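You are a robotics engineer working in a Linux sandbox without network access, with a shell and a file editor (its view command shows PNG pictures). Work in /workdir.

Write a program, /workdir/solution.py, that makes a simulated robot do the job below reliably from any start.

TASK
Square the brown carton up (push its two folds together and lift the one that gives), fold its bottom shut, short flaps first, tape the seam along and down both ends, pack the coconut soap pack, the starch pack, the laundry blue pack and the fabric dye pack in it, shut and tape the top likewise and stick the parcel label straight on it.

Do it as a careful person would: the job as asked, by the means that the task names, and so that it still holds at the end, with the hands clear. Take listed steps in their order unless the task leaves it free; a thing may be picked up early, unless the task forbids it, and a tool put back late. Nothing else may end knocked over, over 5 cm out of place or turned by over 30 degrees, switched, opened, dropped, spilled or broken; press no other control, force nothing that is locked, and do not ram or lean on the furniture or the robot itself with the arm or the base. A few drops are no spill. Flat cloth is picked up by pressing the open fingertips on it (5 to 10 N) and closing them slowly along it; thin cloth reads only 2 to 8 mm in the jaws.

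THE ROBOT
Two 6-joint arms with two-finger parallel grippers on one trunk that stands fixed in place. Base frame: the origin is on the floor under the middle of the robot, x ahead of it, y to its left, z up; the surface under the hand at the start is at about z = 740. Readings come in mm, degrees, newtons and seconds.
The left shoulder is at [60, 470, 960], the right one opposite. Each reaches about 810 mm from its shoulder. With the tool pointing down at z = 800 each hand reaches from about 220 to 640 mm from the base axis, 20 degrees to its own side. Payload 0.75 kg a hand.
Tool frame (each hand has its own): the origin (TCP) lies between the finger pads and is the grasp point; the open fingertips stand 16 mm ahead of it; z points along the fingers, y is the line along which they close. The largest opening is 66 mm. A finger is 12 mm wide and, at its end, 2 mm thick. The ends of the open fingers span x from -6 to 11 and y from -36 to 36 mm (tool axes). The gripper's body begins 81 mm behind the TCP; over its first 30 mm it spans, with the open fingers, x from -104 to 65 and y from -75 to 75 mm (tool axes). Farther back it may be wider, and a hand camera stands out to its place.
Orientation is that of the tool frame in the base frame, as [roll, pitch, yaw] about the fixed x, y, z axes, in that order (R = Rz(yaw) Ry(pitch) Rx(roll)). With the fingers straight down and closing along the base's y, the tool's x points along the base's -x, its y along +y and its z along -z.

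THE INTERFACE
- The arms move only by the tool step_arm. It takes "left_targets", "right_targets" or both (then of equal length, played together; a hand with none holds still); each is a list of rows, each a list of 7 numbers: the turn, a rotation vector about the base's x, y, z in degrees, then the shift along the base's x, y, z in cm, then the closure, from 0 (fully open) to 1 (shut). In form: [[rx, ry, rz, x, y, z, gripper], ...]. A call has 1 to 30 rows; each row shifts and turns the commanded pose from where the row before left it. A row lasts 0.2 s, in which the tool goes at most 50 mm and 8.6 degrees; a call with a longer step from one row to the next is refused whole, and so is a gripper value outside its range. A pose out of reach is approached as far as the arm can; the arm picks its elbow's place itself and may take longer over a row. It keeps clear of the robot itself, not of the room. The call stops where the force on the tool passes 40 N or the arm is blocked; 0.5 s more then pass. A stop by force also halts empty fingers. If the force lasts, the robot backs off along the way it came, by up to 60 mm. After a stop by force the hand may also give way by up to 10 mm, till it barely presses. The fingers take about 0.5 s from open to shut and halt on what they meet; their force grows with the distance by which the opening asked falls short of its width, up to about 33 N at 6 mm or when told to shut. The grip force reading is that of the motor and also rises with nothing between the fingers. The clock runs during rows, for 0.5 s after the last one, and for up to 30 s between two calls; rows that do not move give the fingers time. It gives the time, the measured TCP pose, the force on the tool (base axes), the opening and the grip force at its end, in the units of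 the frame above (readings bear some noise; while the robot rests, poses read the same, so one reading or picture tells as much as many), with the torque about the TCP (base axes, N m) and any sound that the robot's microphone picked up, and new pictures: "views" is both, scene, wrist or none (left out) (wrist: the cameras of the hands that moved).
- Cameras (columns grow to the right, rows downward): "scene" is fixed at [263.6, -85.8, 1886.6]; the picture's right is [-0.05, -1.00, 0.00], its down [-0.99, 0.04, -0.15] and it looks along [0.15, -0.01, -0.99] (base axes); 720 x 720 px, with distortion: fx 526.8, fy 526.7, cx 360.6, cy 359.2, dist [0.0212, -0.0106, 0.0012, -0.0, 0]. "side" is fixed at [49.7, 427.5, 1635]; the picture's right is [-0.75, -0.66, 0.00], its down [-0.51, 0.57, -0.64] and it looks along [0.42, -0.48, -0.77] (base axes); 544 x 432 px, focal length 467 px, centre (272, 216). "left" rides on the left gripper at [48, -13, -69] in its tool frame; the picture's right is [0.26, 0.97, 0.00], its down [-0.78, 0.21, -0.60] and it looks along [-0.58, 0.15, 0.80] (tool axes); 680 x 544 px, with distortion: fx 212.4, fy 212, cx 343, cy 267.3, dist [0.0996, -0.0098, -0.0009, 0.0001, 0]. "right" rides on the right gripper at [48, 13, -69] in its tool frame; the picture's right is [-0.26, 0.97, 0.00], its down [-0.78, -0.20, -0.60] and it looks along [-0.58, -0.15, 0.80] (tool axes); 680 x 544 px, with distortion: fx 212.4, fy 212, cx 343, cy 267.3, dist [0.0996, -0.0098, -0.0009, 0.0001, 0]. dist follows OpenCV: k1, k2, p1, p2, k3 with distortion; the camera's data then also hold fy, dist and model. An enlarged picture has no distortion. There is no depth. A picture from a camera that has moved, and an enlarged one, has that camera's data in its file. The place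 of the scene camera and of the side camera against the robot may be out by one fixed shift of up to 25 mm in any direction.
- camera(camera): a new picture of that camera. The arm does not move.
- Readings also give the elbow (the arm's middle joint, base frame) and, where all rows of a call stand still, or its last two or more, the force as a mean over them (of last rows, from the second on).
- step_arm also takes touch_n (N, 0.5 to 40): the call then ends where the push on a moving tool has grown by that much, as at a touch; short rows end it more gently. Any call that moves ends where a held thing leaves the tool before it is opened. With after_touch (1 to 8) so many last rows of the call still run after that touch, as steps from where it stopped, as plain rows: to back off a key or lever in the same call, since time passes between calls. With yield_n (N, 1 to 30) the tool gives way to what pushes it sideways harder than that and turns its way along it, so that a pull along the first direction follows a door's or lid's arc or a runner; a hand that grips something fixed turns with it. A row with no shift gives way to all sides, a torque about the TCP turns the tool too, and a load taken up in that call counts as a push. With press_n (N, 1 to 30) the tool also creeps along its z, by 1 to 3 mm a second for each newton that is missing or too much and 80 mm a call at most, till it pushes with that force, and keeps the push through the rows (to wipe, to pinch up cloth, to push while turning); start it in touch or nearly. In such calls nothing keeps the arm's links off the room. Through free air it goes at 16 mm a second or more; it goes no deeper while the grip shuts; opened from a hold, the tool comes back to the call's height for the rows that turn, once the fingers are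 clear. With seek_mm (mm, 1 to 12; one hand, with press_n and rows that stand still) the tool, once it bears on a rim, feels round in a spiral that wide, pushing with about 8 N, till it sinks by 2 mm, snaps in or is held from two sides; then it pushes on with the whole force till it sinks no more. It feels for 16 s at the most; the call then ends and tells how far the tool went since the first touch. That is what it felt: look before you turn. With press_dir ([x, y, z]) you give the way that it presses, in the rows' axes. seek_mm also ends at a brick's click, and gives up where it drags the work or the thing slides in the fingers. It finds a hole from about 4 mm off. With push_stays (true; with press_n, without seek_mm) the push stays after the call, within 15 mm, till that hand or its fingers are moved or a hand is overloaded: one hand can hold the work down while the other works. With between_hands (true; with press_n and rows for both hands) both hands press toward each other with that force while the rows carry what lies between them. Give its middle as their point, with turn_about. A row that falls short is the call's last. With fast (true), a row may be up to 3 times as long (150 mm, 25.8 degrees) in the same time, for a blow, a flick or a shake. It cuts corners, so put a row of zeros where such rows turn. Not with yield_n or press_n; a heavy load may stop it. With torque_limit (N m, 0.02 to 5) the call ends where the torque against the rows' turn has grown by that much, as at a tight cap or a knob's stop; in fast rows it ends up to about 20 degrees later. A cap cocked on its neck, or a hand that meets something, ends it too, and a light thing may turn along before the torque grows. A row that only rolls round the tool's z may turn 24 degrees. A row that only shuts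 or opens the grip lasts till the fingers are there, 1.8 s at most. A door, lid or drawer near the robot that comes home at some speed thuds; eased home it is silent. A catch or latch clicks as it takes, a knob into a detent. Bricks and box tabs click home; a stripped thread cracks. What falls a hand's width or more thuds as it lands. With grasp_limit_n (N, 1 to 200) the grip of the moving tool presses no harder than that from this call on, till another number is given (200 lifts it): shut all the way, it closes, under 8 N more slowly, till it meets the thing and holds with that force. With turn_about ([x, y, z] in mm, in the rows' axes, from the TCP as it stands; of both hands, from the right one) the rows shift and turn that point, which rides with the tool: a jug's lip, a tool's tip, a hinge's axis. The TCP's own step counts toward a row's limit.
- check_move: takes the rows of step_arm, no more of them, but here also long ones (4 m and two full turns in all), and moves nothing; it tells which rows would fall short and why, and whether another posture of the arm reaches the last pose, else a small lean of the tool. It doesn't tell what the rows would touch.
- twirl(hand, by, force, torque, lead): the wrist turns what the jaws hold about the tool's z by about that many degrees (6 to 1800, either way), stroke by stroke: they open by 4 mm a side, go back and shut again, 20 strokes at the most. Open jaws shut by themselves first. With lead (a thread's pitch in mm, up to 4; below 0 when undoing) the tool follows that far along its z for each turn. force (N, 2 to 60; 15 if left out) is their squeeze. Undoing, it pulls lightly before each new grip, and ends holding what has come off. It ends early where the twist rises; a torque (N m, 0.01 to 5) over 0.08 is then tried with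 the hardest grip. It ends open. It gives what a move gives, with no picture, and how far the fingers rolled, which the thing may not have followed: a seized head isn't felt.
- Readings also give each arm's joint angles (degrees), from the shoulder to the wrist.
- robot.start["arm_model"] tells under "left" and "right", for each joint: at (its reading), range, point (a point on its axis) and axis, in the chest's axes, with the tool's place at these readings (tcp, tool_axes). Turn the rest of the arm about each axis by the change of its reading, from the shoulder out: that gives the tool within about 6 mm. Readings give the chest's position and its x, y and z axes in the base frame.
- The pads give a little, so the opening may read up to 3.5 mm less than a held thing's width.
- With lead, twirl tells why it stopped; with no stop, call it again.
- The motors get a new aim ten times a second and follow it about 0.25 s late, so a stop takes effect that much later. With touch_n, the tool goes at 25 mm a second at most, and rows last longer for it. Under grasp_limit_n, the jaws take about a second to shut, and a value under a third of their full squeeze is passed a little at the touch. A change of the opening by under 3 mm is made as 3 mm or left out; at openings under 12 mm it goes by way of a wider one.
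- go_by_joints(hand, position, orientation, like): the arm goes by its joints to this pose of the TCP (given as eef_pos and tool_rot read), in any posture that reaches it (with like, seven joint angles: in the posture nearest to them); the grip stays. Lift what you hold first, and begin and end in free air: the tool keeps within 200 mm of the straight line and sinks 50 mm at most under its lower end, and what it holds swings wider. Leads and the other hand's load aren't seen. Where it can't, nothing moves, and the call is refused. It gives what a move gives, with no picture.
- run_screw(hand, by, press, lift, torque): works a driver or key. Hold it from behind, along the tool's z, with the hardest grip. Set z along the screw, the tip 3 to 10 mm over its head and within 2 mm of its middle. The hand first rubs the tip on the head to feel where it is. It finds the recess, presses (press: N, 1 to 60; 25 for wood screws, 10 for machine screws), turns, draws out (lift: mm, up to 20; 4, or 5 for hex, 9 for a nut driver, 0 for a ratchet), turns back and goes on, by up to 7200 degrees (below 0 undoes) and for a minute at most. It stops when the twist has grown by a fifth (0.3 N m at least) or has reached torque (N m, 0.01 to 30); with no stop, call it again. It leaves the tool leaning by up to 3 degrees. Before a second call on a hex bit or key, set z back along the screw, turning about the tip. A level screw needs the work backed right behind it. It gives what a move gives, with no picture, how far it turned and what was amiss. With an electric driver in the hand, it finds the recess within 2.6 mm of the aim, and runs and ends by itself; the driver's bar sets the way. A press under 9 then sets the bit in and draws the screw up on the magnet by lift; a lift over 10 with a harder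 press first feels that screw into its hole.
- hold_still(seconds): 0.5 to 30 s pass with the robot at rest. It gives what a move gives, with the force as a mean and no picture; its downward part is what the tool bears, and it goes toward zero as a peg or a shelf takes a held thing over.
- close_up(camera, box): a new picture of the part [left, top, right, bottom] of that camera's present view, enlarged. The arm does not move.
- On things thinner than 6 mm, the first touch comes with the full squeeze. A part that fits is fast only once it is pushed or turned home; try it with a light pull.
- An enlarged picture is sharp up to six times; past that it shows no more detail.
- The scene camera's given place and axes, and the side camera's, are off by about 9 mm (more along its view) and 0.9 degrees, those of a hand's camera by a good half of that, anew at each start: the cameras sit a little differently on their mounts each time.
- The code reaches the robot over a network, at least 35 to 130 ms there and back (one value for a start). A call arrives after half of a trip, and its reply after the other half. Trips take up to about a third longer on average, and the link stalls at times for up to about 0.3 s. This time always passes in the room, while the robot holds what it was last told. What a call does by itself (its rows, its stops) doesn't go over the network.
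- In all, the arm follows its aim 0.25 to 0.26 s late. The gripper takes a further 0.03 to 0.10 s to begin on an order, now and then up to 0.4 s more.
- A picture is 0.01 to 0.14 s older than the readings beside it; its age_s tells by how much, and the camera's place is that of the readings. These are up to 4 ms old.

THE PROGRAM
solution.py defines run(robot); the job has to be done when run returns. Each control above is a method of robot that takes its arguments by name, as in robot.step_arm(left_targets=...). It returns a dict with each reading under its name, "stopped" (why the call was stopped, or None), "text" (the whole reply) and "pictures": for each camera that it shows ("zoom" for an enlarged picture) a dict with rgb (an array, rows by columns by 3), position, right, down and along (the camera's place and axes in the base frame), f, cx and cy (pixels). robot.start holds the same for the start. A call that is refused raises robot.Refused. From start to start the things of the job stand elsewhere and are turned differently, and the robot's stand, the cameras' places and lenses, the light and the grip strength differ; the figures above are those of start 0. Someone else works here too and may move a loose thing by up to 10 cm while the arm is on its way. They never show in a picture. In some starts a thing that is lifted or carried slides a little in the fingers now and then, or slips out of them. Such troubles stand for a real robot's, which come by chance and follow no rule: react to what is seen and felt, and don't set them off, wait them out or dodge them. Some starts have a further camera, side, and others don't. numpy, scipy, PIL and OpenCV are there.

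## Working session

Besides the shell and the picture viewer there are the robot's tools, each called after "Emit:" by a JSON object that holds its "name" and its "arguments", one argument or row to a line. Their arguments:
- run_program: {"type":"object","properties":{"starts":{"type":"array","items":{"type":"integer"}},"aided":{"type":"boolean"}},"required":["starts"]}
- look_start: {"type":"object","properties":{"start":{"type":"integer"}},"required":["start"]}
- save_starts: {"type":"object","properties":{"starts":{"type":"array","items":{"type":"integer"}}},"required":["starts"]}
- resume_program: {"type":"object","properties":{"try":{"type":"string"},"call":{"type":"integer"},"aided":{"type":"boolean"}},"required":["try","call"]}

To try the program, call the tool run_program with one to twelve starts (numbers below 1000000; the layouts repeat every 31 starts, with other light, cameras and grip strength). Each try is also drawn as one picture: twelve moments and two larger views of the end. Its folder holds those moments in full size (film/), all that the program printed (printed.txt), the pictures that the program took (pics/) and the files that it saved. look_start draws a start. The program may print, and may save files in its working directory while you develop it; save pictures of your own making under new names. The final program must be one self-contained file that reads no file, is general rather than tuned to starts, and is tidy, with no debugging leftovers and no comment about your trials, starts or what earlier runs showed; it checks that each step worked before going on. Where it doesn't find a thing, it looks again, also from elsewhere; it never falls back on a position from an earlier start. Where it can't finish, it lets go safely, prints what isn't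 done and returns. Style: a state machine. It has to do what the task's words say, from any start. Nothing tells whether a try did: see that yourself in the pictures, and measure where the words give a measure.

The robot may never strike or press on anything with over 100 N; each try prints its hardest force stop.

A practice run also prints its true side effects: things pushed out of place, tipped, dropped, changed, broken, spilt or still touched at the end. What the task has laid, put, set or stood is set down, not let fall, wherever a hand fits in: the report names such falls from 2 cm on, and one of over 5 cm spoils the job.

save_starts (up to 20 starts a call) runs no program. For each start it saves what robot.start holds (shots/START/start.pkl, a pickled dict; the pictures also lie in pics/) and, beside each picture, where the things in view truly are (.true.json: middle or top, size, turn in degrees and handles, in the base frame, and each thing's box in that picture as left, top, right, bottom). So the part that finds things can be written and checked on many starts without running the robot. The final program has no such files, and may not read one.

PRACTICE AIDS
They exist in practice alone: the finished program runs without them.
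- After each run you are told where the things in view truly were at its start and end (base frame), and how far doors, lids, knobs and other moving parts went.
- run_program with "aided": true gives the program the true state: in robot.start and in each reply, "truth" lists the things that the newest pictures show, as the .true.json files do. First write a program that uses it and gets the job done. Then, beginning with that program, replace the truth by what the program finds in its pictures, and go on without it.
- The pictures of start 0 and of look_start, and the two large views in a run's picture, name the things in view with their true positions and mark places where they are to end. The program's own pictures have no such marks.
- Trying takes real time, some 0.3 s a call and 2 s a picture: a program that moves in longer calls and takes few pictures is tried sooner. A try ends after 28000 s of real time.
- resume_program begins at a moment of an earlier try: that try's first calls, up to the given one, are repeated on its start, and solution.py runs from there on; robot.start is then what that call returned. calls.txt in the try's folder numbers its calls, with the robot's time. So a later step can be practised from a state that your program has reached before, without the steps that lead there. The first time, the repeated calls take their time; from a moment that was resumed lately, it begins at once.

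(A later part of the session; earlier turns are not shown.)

```bash
cd /workdir && diff -r src src_079 && cat src/*.py > solution.py && cmp solution.py runs/079_start105/solution.py && echo restored && wc -l solution.py && ls runs | tail -30
```

```text
restored
2011 solution.py
075_start93
075_start94
075_start96
076_start93
077_start93
078_start93
079_start105
079_start106
079_start107
079_start108
079_start109
079_start110
079_start111
079_start112
079_start113
079_start114
079_start115
079_start116
080_start105
080_start106
080_start107
080_start110
080_start112
080_start117
080_start118
080_start119
080_start120
080_start121
080_start122
080_start123
```

```bash
cd /workdir && ls runs/080_start119 && wc -l runs/080_start119/log.txt && grep -n -i "gun\|trouble\|stop" runs/080_start119/log.txt | cut -c1-260 | head -70
```

```text
L004_scene.png
L005_scene.png
L007_left.png
L009_left.png
L011_left.png
L013_left.png
L015_left.png
L017_left.png
L019_left.png
L021_left.png
L023_scene.png
L026_right.png
L028_right.png
L030_right.png
L032_right.png
L034_right.png
L036_right.png
L038_right.png
L040_right.png
L042_scene.png
L044_scene.png
L045_left.png
L046_scene.png
L047_left.png
L049_scene.png
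L050_left.png
L051_scene.png
L052_left.png
L055_scene.png
L056_right.png
L058_scene.png
L059_right.png
L061_scene.png
L062_left.png
L063_right.png
L065_right.png
L075_scene.png
L076_right.png
L078_scene.png
L079_left.png
L080_right.png
L081_scene.png
L097_scene.png
L098_left.png
L099_right.png
L101_scene.png
L102_right.png
L113_scene.png
L114_left.png
L115_right.png
L117_scene.png
L118_left.png
L119_right.png
L129_scene.png
L130_left.png
L131_right.png
L133_scene.png
L134_left.png
L135_right.png
L141_scene.png
L142_left.png
L143_right.png
L146_scene.png
L147_right.png
L149_right.png
L155_scene.png
L156_right.png
L158_right.png
L169_scene.png
L170_right.png
L173_scene.png
L174_left.png
L175_right.png
L178_scene.png
L179_right.png
L181_right.png
L187_scene.png
L188_right.png
L191_scene.png
L192_left.png
L193_right.png
L196_scene.png
L197_right.png
L199_right.png
L207_scene.png
L208_right.png
L210_scene.png
L211_left.png
L212_right.png
L215_scene.png
L216_right.png
L218_right.png
L226_right.png
L228_scene.png
L229_left.png
L235_right.png
L240_right.png
L247_scene.png
L250_scene.png
L253_right.png
L270_scene.png
L271_right.png
L273_right.png
L282_scene.png
L283_right.png
L285_scene.png
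L286_left.png
L287_right.png
L288_scene.png
L291_left.png
L292_right.png
L295_scene.png
L296_left.png
L297_right.png
L309_scene.png
L310_left.png
L311_right.png
L313_left.png
L316_scene.png
L317_left.png
L318_right.png
L325_scene.png
L326_left.png
L327_right.png
L329_scene.png
L330_left.png
L333_left.png
L341_scene.png
L342_right.png
L350_scene.png
L351_left.png
L352_right.png
L353_scene.png
L355_scene.png
L356_left.png
L359_left.png
L367_scene.png
L368_right.png
L375_scene.png
L376_left.png
L377_right.png
L378_scene.png
L380_scene.png
L381_left.png
L384_left.png
L392_scene.png
L393_right.png
L402_scene.png
L403_left.png
L404_right.png
L405_scene.png
L407_scene.png
L408_left.png
L411_left.png
L417_scene.png
L418_right.png
L424_scene.png
L425_left.png
L426_right.png
L427_scene.png
L429_scene.png
L430_left.png
L431_right.png
L444_scene.png
L445_left.png
L446_right.png
L448_scene.png
L449_left.png
L450_right.png
L457_scene.png
L458_left.png
L459_right.png
L462_scene.png
L463_right.png
L465_right.png
L473_right.png
L475_scene.png
L476_left.png
L483_right.png
L488_right.png
L495_scene.png
L498_scene.png
L501_right.png
L518_scene.png
L519_right.png
L521_scene.png
L522_left.png
L523_right.png
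L524_scene.png
L527_left.png
L528_right.png
L532_scene.png
L533_right.png
L535_scene.png
L536_right.png
L545_scene.png
L546_left.png
L547_scene.png
L548_left.png
L571_scene.png
L572_left.png
L573_right.png
L574_scene.png
L575_left.png
L576_right.png
calls.txt
film
film.png
log.txt
looks.pkl
p151_trouble.png
p183_trouble.png
p203_trouble.png
p577_end.png
pics
printed.txt
solution.py
states.pkl
394 runs/080_start119/log.txt
70:== fetch_gun @143 t301
74: NOTE#150 {'stopped': 'stopped in row 9 (right hand): the force on the tool passed its limit at 51 N (the readings are from after the stop); the commanded pose is now the measured one', 'stopped in row 9 (right
77:TROUBLE fetch_gun stopped in row 9 (right hand): the force on the tool passed its limit at 51 N (the readings are from after the stop); the commanded pose is now the measured one
78: T bB52 fB52 lB97 rB100 rW92 ('c', [340, -112, 866], -33.0, 90) ('gun', [409, -384, 769], 8.0, 0)
81:== recover:fetch_gun @151 t317
83:== tidy_gun @152 t322
95:== fetch_gun @175 t352
99: NOTE#182 {'stopped': 'stopped in row 9 (right hand): the force on the tool passed its limit at 47 N (the readings are from after the stop); the commanded pose is now the measured one', 'stopped in row 9 (right
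102:TROUBLE fetch_gun stopped in row 9 (right hand): the force on the tool passed its limit at 47 N (the readings are from after the stop); the commanded pose is now the measured one
103: T bB52 bW88 fB52 lB97 rB100 rW92 ('c', [340, -112, 866], -33.0, 90) ('gun', [386, -394, 769], 8.0, 0)
106:== recover:fetch_gun @183 t368
108:== tidy_gun @184 t373
112:== fetch_gun @193 t385
119:TROUBLE fetch_gun the tape gun's handle is not in the fingers
120: T bB52 bW88 lB97 rB100 rW92 ('c', [340, -112, 866], -33.0, 90) ('gun', [390, -397, 769], 6.0, 0)
123:== recover:fetch_gun @203 t406
126:== tidy_gun @205 t413
130:== fetch_gun @212 t424
187:== lay_gun_down @263 t524
192:== tidy_gun @268 t539
297:== fetch_gun @459 t908
353:== lay_gun_down @511 t1008
358:== tidy_gun @516 t1023
392: T bT90 bW90 fT90 lT90 lW90 rT90 ('c', [339, -86, 792], 155.0, 90) ('gun', [449, -347, 769], 4.0, 0)
```

```bash
cd /workdir && wc src/*.py && cat src/d_job.py | sed -n 1,420p
```

```text
   428   2518  19412 src/a_motion.py
   216   1665  12676 src/b_vision.py
   265   1934  14823 src/c_eyes.py
  1081   6840  57104 src/d_job.py
    21     96    787 src/e_machine.py
  2011  13053 104802 total


# ------------------------------------------------------------------ the job

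STEPS = ("square the carton up", "fold the bottom shut", "tape the bottom", *[f"pack the {name}" for name in PACKS],
         "fold the top shut", "tape the top", "put the tape gun back", "stick the label on")
SEAM_HEIGHT = {"bottom": 179.0, "top": 105.5}           # of the shut flaps, with that face of the carton up
SPREAD = {"bottom": 0, "top": -38}                      # how far in the long flaps stand before they are folded
TAPE_DOWN = {"bottom": (54, 50), "top": (45, 43)}       # how far down the near and the far end the roller goes
GUN_LEAN, GUN_ANGLE = 15.0, 35.0                        # of the fingers toward the nose: picking up, and in use
GUN_WEIGHT, GUN_NOSE, ROLLER_RADIUS = 4.5, 191.0, 12.0
GUN_GRIP, GUN_BALANCE = vec(55.5, 0, -7), vec(110, 10, 0)
GUN_DISCS = vec((-50, 0, 12), (-10, 0, 12), (30, 0, 12), (70, 0, 14), (*GUN_ROLL[:2], 54), (190, -15, 25), (*GUN_ROLLER[:2], 14))
GUN_FINGERS = vec((GUN_GRIP[0] - 10, 0, 38))            # the room that they take at the handle, as a disc likewise
BERTH = {"bottom": 105, "top": 85}                      # that its grip and its roll need from the standing carton
ROLLING = END_WALL + ROLLER_RADIUS                      # where the roller's middle is on an end wall
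WALL_TILT, WALL_TWIST = {1: -4, -1: 64}, {1: 10, -1: 8} # of the gun on the near and the far end; of the hand beyond that
FLOOR, PACK_BITE = 7.5, 16.0
PACKING = {                                             # place in the carton, lean of the hand that puts it there
    "coconut soap pack": (52, -35, 25), "starch pack": (52, 35, 25),
    "laundry blue pack": (-48, -35, -6), "fabric dye pack": (-48, 35, -6),
}
LABEL_ASIDE = 29.0
FINGER_CORNER, FINGER_ENDS = vec(-6, 0, 16), vec(2.5, 0, 16)
CLASP = {"bottom": (96, -30, 0), "top": (83, 28, 180)}  # the height, lean and roll with which the carton is taken
ALOFT = Place(378, -10, -20)                            # where it is turned over
BACK_OF_TABLE = Block(Place(900, 0, 0), 500, 2000, 450)
BEYOND_CARTON = (vec(-40, 400, 390), vec(-150, 300, 450), vec(60, 330, 440))    # a hand camera's places, from the left
OVERHEAD = ((-50, 400, Y), (-90, 420, X), (40, 330, Y))                         # its places ahead and up, and its wide way


def room(block, G, discs):
    """The gap between a block and discs (x, y, radius) that go with a thing at G."""
    return block.distance(G.placed(discs * [1, 1, 0]), discs[:, 2])


def crowding(K, face, G):
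    """How much too near the gun lying at G is to the carton standing at K."""
    return max(0, BERTH[face] - Block(K, 227, 157, 200).distance(G.placed(vec(GUN_GRIP, GUN_ROLL))))


class Folds(namedtuple("Folds", "K near back rest floor", defaults=(2.0, 0.0))):
    """The poses that square up the carton lying at K.

    The hands work at near along the folds, the left one leant across by back;
    rest and floor are the heights at which the left and the right one feel the table.
    """

    def post(self, u, z=0, lean=29, push=0):
        """The shut left hand, as a stop for the left fold."""
        K = self.K
        R = turn(K.u * self.back) @ leaning(-K.u, (-K.u, lean))
        return Way(K.at(u, self.near, self.rest + z), R, 1.0, (K.u - Z / 4) * push)

    def guard(self, angle):
        """The left hand, climbing the wall that rises over it."""
        height = np.interp(angle, [68, 78, 88, 100], [0, 16, 34, 58])
        return self.post(-114 + height / tan(angle), height, np.interp(angle, [68, 78, 88, 100], [29, 35, 42, 48]))

    def lifter(self, u, z, lean=10, push=0):
        """The corner of the right fingers, against the right fold."""
        K = self.K
        return Way(K.at(u, self.near, self.floor + z), leaning(-K.n, (K.u, lean)), 0.8, -K.u * push)

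    def arc(self, angle, inside):
        """The right hand with the wall raised by angle, that far inside the fold's circle."""
        r = WIDTH - inside
        return self.lifter(LENGTH / 2 + r * cos(angle), CARD + r * sin(angle), np.interp(angle, [20, 60], [10, 20]))

    def ways(self):
        return {"left": [self.post(-119, 90), self.post(-119), self.guard(100)],
                "right": [self.lifter(269, 90), self.lifter(269, 0), self.arc(100, 8)]}


class Job:
    """The steps of the job; each is a state of the machine and gives the next one."""

    def __init__(self, robot):
        self.body = Body(robot)
        self.eyes = Eyes(self.body)
        self.face, self.done = "bottom", set()
        self.seen = {}                                  # the last sighting of each thing
        self.carton = self.station = self.tray = self.feeder = self.folds = None
        self.gun_home = self.gun_aside = self.gun_axes = self.label_hold = None
        self.gun_handled = False                        # since it was last seen
        self.twist = self.droop = 0                     # of the hand that presses the roller on a wall
        self.strip_whole = False                        # whether the tape has sounded as if laid in one piece
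        self.label_down = False                         # whether the label has touched the carton

    # ---- looking

    def watching(self, hand, eye, target, wide):
        """The pose that puts a hand's camera at eye, aimed at target with its wide way about along wide."""
        arm, lens = self.body.arms[hand], self.eyes.lenses[hand][0]
        ways = [Way(eye + R @ (arm.point - lens), R) for R in (axes(target - eye, wide), axes(target - eye, -wide))]
        return self.body.choose(ways, lambda way: {hand: [way]}, 30)

    def park(self, *hands, attempt=0):
        """Takes hands aside, to where their cameras see the carton."""
        target = self.station.at(z=100) if self.station else vec(430, -30, TABLE)
        self.body.swing({hand: self.watching(hand, target * [1, 1, 0] + Z * TABLE + BEYOND_CARTON[attempt] * [1, -SIDE[hand], 1],
                                             target, X) for hand in hands})

    def find(self, things, near, reach, turns, viewpoint):
        """Looks for one of these things, from up to three viewpoints; viewpoint moves the hands and names the cameras."""
        views = []
        for attempt in range(3):
            views = views[-2:] + self.eyes.look(viewpoint(attempt), near.at(z=things[0].height), max(reach) + 200)
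            sighting = self.eyes.locate(views, things, near, reach, turns)
            if sighting.sure():
                self.seen[sighting.thing.name] = sighting
                return sighting
        raise Trouble(f"the {things[0].name} can't be made out")

    def from_aside(self, attempt, hands=HANDS):
        self.park(*hands, attempt=attempt)
        return ["scene", *hands]

    def find_carton(self, *things, near=None, hands=HANDS):
        sighting = self.find(things, near or self.seen["carton"].place, (130, 130), range(-48, 49, 6),
                             lambda attempt: self.from_aside(attempt, hands))
        self.carton = sighting.place
        return sighting

    def find_from_above(self, hand, thing, near, reach, turns):
        def viewpoint(attempt):
            ahead, up, wide = OVERHEAD[attempt]
            self.body.swing({hand: self.watching(hand, vec(min(near.centre[0], 500) + ahead, near.centre[1], TABLE + up),
                                                 near.at(z=thing.height), wide)})
            return ["scene", hand]

        return self.find([thing], near, reach, turns, viewpoint).place

    def find_gun(self):
        """Looks for the lying tape gun; where someone else has moved it, that is where it belongs from now on."""
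        before = self.seen["tape gun"].place if self.gun_home else Place(380, -330, 0)
        G = self.find_from_above("right", LYING_GUN, before, (230, 230), range(-180, 180, 6))
        if not self.gun_home or not (self.gun_handled or G.near(before, 20, 10)):
            self.gun_home = self.gun_aside = G
        self.gun_handled = False
        return G

    def find_label(self):
        L = self.find_from_above("right", flat_label(FEEDER[2]), Place(440, -490, 0), (200, 220), range(-48, 49, 6))
        self.feeder = Block(L.moved(FEEDER_AHEAD), *FEEDER)
        return L

    def track_carton(self):
        """Follows the shut carton, which the hands at work on it may have shifted."""
        thing = standing(self.face, 90, 90, 1)
        views = self.eyes.look(["scene"], self.carton.at(z=thing.height), 250)
        now = self.eyes.refine(views, thing, self.carton, thing.usual, (36, 24, 14, 8, 5, 4))
        if now.sure() and not now.place.near(self.carton, 5, 2):
            self.carton = now.place

    def confirm(self, name, *cameras):
        """Makes sure, with the hands close by, that a thing is still where it was seen; gives its place."""
        before = self.seen[name]
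        views = self.eyes.look(cameras, before.place.at(z=before.thing.height), 250)
        now = self.eyes.refine(views, before.thing, before.place, before.shape, (10, 6, 4))
        if now.support < 0.35 or np.linalg.norm(now.place.centre - before.place.centre) > 8 + 3 * now.doubt:
            raise Trouble(f"the {name} is no longer where it was seen")
        return now.place if now.sure() else before.place

    def tape_on_ends(self, heights, *hands):
        """How plainly tape shows at these heights: to the left hand on the far end wall, to the right hand on the near one."""
        K, top = self.carton, SEAM_HEIGHT[self.face]

        def facing(hand):
            end = SIDE[hand]
            ways = [self.watching(hand, K.at(end * (END_WALL + out), -end * aside, top + up), K.at(end * END_WALL, 0, top - 35), K.n)
                    for out, aside, up in ((150, 40, 110), (140, 80, 120), (130, 130, 130), (100, 140, 150))]
            return self.body.choose(ways, lambda way: {hand: [way]}, 6, [BACK_OF_TABLE])

        self.body.swing({hand: facing(hand) for hand in hands})
        views = self.eyes.look(hands, K.centre, 0)
        self.park(*hands)
        return [self.eyes.tape_contrast(view, K, SIDE[view.camera], height) for view in views for height in heights]

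    # ---- small moves

    def nudge(self, shifts, step=15):
        self.body.move({hand: Way(self.body.aim(hand)[0] + shift, push=ZERO) for hand, shift in shifts.items()}, step)

    def withdraw(self, *hands):
        """Backs hands off what they press, then along their fingers, and lifts them clear of the work."""
        body = self.body
        for hand in hands:
            (p, R), push = body.aim(hand), body.arms[hand].push
            toward = unit((SHOULDER[hand] - p) * [1, 1, 0])

            def plan(pull):
                free = p - unit(push) * 30 + toward * pull / 5 if push.any() else p
                back = free - R[:, 2] * 35 + toward * pull / 5
                high = back + Z * max(0, TABLE + 270 - back[2]) + toward * pull
                return {hand: [Way(way, R, push=ZERO) for way in (free, back, high)][0 if push.any() else 1:]}

            if p[2] < TABLE + 230 or push.any():
                body.move(plan(body.choose((0, 30, 60, 100, 150, 220), plan, 5)), 13)

    def set_down(self, *hands):
        """Lowers hands until something bears what they carry."""
        body = self.body
        while all(body.miss(hand)[2] < 8 and body.aim(hand)[0][2] > TABLE + 40 for hand in hands):
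            body.move({hand: Way(body.aim(hand)[0] - Z * 12) for hand in hands}, 12)

    def let_go(self, *hands):
        """Opens whatever the hands pinch and takes them away."""
        body = self.body
        for hand in hands:
            body.arms[hand].unload()
            if body.arms[hand].grip == 1 and body.opening(hand) > 2:
                body.grip(hand, max(0.0, 1 - (body.opening(hand) + 18) / FULL_OPENING), grasp_limit_n=200)
        self.withdraw(*hands)

    # ---- getting ready

    def get_ready(self):
        for hand in HANDS:
            self.body.take_over(hand, vec(350, -450 * SIDE[hand], 1080), leaning(Y))
        return self.calibrate

    def calibration_poses(self, hand, target, count):
        """Poses that show the target to a hand's camera, with the arm's joints as different as can be."""
        arm, lens = self.body.arms[hand], self.eyes.lenses[hand][0]
        toward = unit((SHOULDER[hand] - target) * [1, 1, 0])
        options = []
        for back, aside, roll, distance in product((-10, 15, 35, 50), (-45, -22, 0, 22, 45), range(0, 360, 45), (300, 390)):
            R = leaning(yaw(roll) @ Y, (toward, back), (np.cross(Z, toward), aside))
            way = Way(target + R @ (arm.point - lens - Z * distance), R)
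            if (way.p - R[:, 2] * HAND)[2] > TABLE + 300 and arm.leeway([way], [BACK_OF_TABLE]) > 12:
                options.append((arm.solve(way.p, way.R), way))
        options = [(q, way) for q, way in options if q[2] < 140]
        angles = np.array([q for q, _ in options]) * [1, 1, 1, 1, 1, 0.6]
        chosen = [np.linalg.norm(angles - angles.mean(0), axis=1).argmin()]
        while len(chosen) < count:
            chosen.append(np.linalg.norm(angles[:, None] - angles[chosen], axis=2).min(1).argmax())
        return [options[i][1] for i in sorted(chosen, key=lambda i: angles[i, 5])]

    def calibrate(self):
        """Learns how the arms and cameras truly sit from pictures of the flat carton."""
        body, eyes = self.body, self.eyes
        K = self.find([lying(FLAT, 0.2)], Place(450, 40, -90), (150, 240), range(-48, 49, 4),
                      lambda attempt: self.from_aside(attempt)[:1]).place
        middle = K.at(WIDTH / 2, 0, 10)
        views = eyes.look(["scene"], middle, 260)
        for hand in HANDS:
            for way in self.calibration_poses(hand, middle, 8):
                try:
                    body.swing({hand: way})
                except Blocked:
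                    self.park(hand)
                views += eyes.look([hand], middle, 0)
            self.park(hand)
            self.confirm("carton", "scene")
        self.seen["carton"] = self.seen["carton"]._replace(place=eyes.calibrate(K, views))
        return self.survey

    def survey(self):
        """Finds the tray, the tape gun and the label feeder, among which the carton is to be worked on."""
        near, packs = Place(480, 330, 0), []
        for name in PACKS:
            packs.append(self.find_from_above("left", lying_pack(name), near, (220, 240), range(-90, 90, 10)))
        heading = packs[0].heading + np.mean([wrap(P.heading - packs[0].heading, 180) for P in packs])
        self.tray = Block(Place(*np.mean([P.centre[:2] for P in packs], 0), heading), *TRAY)
        self.park("left")
        self.find_label()
        return self.size_up

    def choose_station(self, face, gun=None):
        """A place for the standing carton that both arms work well at, clear of the tray and of the gun."""
        def place(y):
            return Place(385, y, np.interp(y, [-70, 0], [-42, -34]) if face == "bottom" else -31)

        def cost(y):
            S = place(y)
            rim = np.array([S.at(u, n) for u in np.linspace(-114, 114, 13) for n in (-79, 0, 79)])
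            cramped = max(0, 18 - self.tray.distance(rim)) + (crowding(S, face, gun) / 2 if gun else 0)
            return cramped + abs(y - (-40 if face == "bottom" else -15)) / 10

        return place(min(range(-70, 21, 2), key=cost))

    # ---- squaring

    def size_up(self):
        """Picks the way of squaring the carton that the arms reach and that has the most room."""
        body = self.body
        G = self.find_gun()
        K = self.find_carton(lying(FLAT, 0.2), lying(20), lying(50)).place
        body.arms["right"].point = FINGER_CORNER
        felt = self.folds[3:] if self.folds else ()
        options = [Folds(K, *option, *felt) for option in ((0, 0), (-30, 0), (30, 0), (0, -15), (-35, 10), (-35, 20), (-35, 30))]
        ease = [min(6, body.ease(folds.ways())) for folds in options]
        body.arms["right"].unload()
        shifts = sorted((vec(x, y, 0) for x in range(0, -91, -5) for y in range(0, -91, -5)), key=np.linalg.norm)
        flat, station = Block(K.moved(WIDTH / 2), 374, 255, 60), self.choose_station("bottom")
        held = np.concatenate([GUN_DISCS, GUN_FINGERS])

        def shortfall(block, discs, shift, wanted):
            least = min(room(block, G.shifted(shift * k), discs) for k in (0.5, 1))
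            return max(0, min(wanted, room(block, G, discs)) - least)

        def effort(shift):
            cramped = shortfall(self.feeder, held, shift, 8) + shortfall(flat, GUN_DISCS, shift, 5)
            cramped += max(0, 350 - G.shifted(shift).at(*GUN_BALANCE)[0]) * shift.any()
            return np.linalg.norm(shift) + 30 * shift.any() + 10 * cramped + 5 * max(0, crowding(station, "bottom", G.shifted(shift)) - 5)

        efforts = [effort(shift) for shift in shifts]

        def cost(pair):
            i, j = pair
            folds = options[i]
            cramped = max(0, 4 + 4 * (j > 0) - room(Block(K.moved(290, folds.near), 42, 58, 60), G.shifted(shifts[j]), GUN_DISCS))
            cramped += max(0, 8 - self.tray.distance(K.placed(vec((-128, folds.near, 0)))))
            return efforts[j] + 10 * cramped + 40 * (6 - ease[i]) + i

        i, j = min(product(range(len(options)), range(len(shifts))), key=cost)
        self.folds, self.gun_aside = options[i], G.shifted(shifts[j])
        return self.make_room if j else self.square

    def make_room(self):
        self.slide_gun(self.gun_aside)
        return self.square

    def pinch_folds(self):
        """Feels for the table, pushes the two folds together at the right height and lifts the one that gives."""
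        body, F = self.body, self.folds
        body.move({"left": F.post(-119, -6 - body.miss("left")[2]), "right": F.lifter(269, -4 - body.miss("right")[2])}, 4)
        F = self.folds = F._replace(rest=body.pose("left")[0][2] - TABLE + 0.5, floor=body.pose("right")[0][2] - TABLE - 1)

        def above(height):
            return body.pose("right")[0][2] - TABLE - F.floor - height

        z, rise = 7.5, 0.0
        for _ in range(3):
            for _ in range(4):
                body.move({"left": F.post(-116), "right": [F.lifter(268, z + 4), F.lifter(268, z), F.lifter(261, z)]}, 4)
                if abs(above(8.3)) < 1.3:
                    break
                z -= 0.8 * above(8.3)
            body.move({"left": [F.post(-113), F.post(-110, push=13)],
                       "right": [F.lifter(259, z), F.lifter(245, z + rise, push=10)]}, 4)
            if above(4.5) > 0:
                break
            rise -= above(7)
        body.move({"right": F.lifter(240, z + rise + 22, push=10)}, 4)
        body.move({"left": [F.post(-110, push=push) for push in (11, 8, 4)],
                   "right": [F.arc(18, 24), F.arc(28, 15), F.arc(38, 9)]}, 6)

    def catch_fold(self, skew):
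        """Feels for the notch of a fold that is raised already."""
        body, F = self.body, self.folds
        for angle in skew + vec(1.5, 3, 0.5, 4.5):
            body.move({"left": F.post(-110), "right": F.arc(angle, -12)}, 8)
            body.move({"left": F.post(-110, push=5), "right": F.arc(angle, 16)}, 4)
            if body.miss("right") @ (F.K.u * cos(angle) + Z * sin(angle)) > 2.5:
                return
            body.move({"right": F.arc(angle, -12)}, 8)
        raise Trouble("the fingers do not find the fold")

    def square(self):
        """Opens the carton into a tube and folds it past square, so that it springs back to square."""
        body, F, K, skew = self.body, self.folds, self.folds.K, self.seen["carton"].shape[0]
        body.arms["right"].point = FINGER_CORNER
        entry = F.lifter(269, 9) if skew < 10 else F.arc(skew, -18)
        body.swing({"left": F.post(-119, 90), "right": Way(entry.p + Z * 81, entry.R, entry.grip)})
        self.confirm("carton", "scene", *HANDS)
        self.confirm("tape gun", "scene")
        body.move({"left": F.post(-119, 6), "right": entry}, 12)
        if skew < 10:
            self.pinch_folds()
            F, skew = self.folds, 42
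        else:
            self.catch_fold(skew)
        body.move({"left": F.post(-110), "right": [F.arc(a, 8) for a in np.linspace(skew + 6, 68, 4)]}, 8)
        angles = (73, 78, 83, 88, 94, 100)
        body.move({"left": [F.guard(a) for a in angles], "right": [F.arc(a, 8) for a in angles]}, 6)
        slide = np.interp(K.centre[1], [-70, 130], [55, 130])
        self.nudge({hand: K.u * slide for hand in HANDS}, 10)
        (held, R), start = body.aim("right"), body.aim("left")[0]

        def over(angle, up=0):
            """The right fingers bear down in the fold's notch, or else the carton would tip rather than bend."""
            radius, upright = np.interp(angle, [109, 125], [144, 150]), np.interp(angle, [97, 112], [0, 12])
            return Way(held + K.u * (radius * cos(angle) - 148 * cos(97)) + Z * (radius * sin(angle) - 148 * sin(97) + up),
                       turn(-K.n * upright) @ R)

        body.move({"left": [Way(start - K.u * 30 + Z * 10), Way(start - K.u * 140 + Z * 160)],
                   "right": [over(103), over(109)]}, 14)
        body.move({"right": [over(a) for a in np.linspace(109, 139, 5)]}, 8)
        body.wait(3)
        body.move({"right": [*[over(a) for a in np.linspace(139, 100, 6)], over(97, 30)]}, 8)
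        body.move({"right": over(60, 100)}, 14)
        body.arms["right"].unload()
        if self.find_carton(lying(83), lying(50), lying(20), lying(FLAT, 0.2), near=K.moved(slide)).shape[0] < 70:
            raise Trouble("the carton did not stay square")
        self.done.add("square the carton up")
        return self.stand_up

    def stand_up(self):
        body = self.body
        K, skew = self.carton, self.seen["carton"].shape[0]
        S = self.station = self.choose_station("bottom", self.gun_aside)
        before, after = np.stack([K.u, K.n, Z], 1), np.stack([S.u, -Z, S.n], 1)

        def plan(option):
            slant, aside = option
            first = K.at(WIDTH * cos(skew) + aside, -90, 1.5 * CARD + WIDTH * sin(skew))
            last = S.at(aside, WIDTH / 2 + CARD / 2, 216)
            ways = []
            for k in np.linspace(0, 1, 13):
                p = first + (last - first) * k
                p[2] = TABLE + 216 * sin(90 * k) + 155 * cos(90 * k) + 28
                frame = turn(turn_between(before, after) * k) @ before
                ways.append(Way(p, frame @ axes(vec(sin(slant), cos(slant), -tan(14 * (1 - k))), Z)))
            R, back = ways[0].R, first - ways[0].R[:, 2] * 62
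            return {"left": [Way(back + Z * 50, R, 0.25), Way(back - Z * 4, R), Way(first - Z * 2, R), *ways,
                             Way(last, ways[-1].R)]}

        ways = plan(body.choose([(20, 0), (14, 0), (7, 0), (24, -20), (26, -40), (30, -55)], plan))["left"]
```

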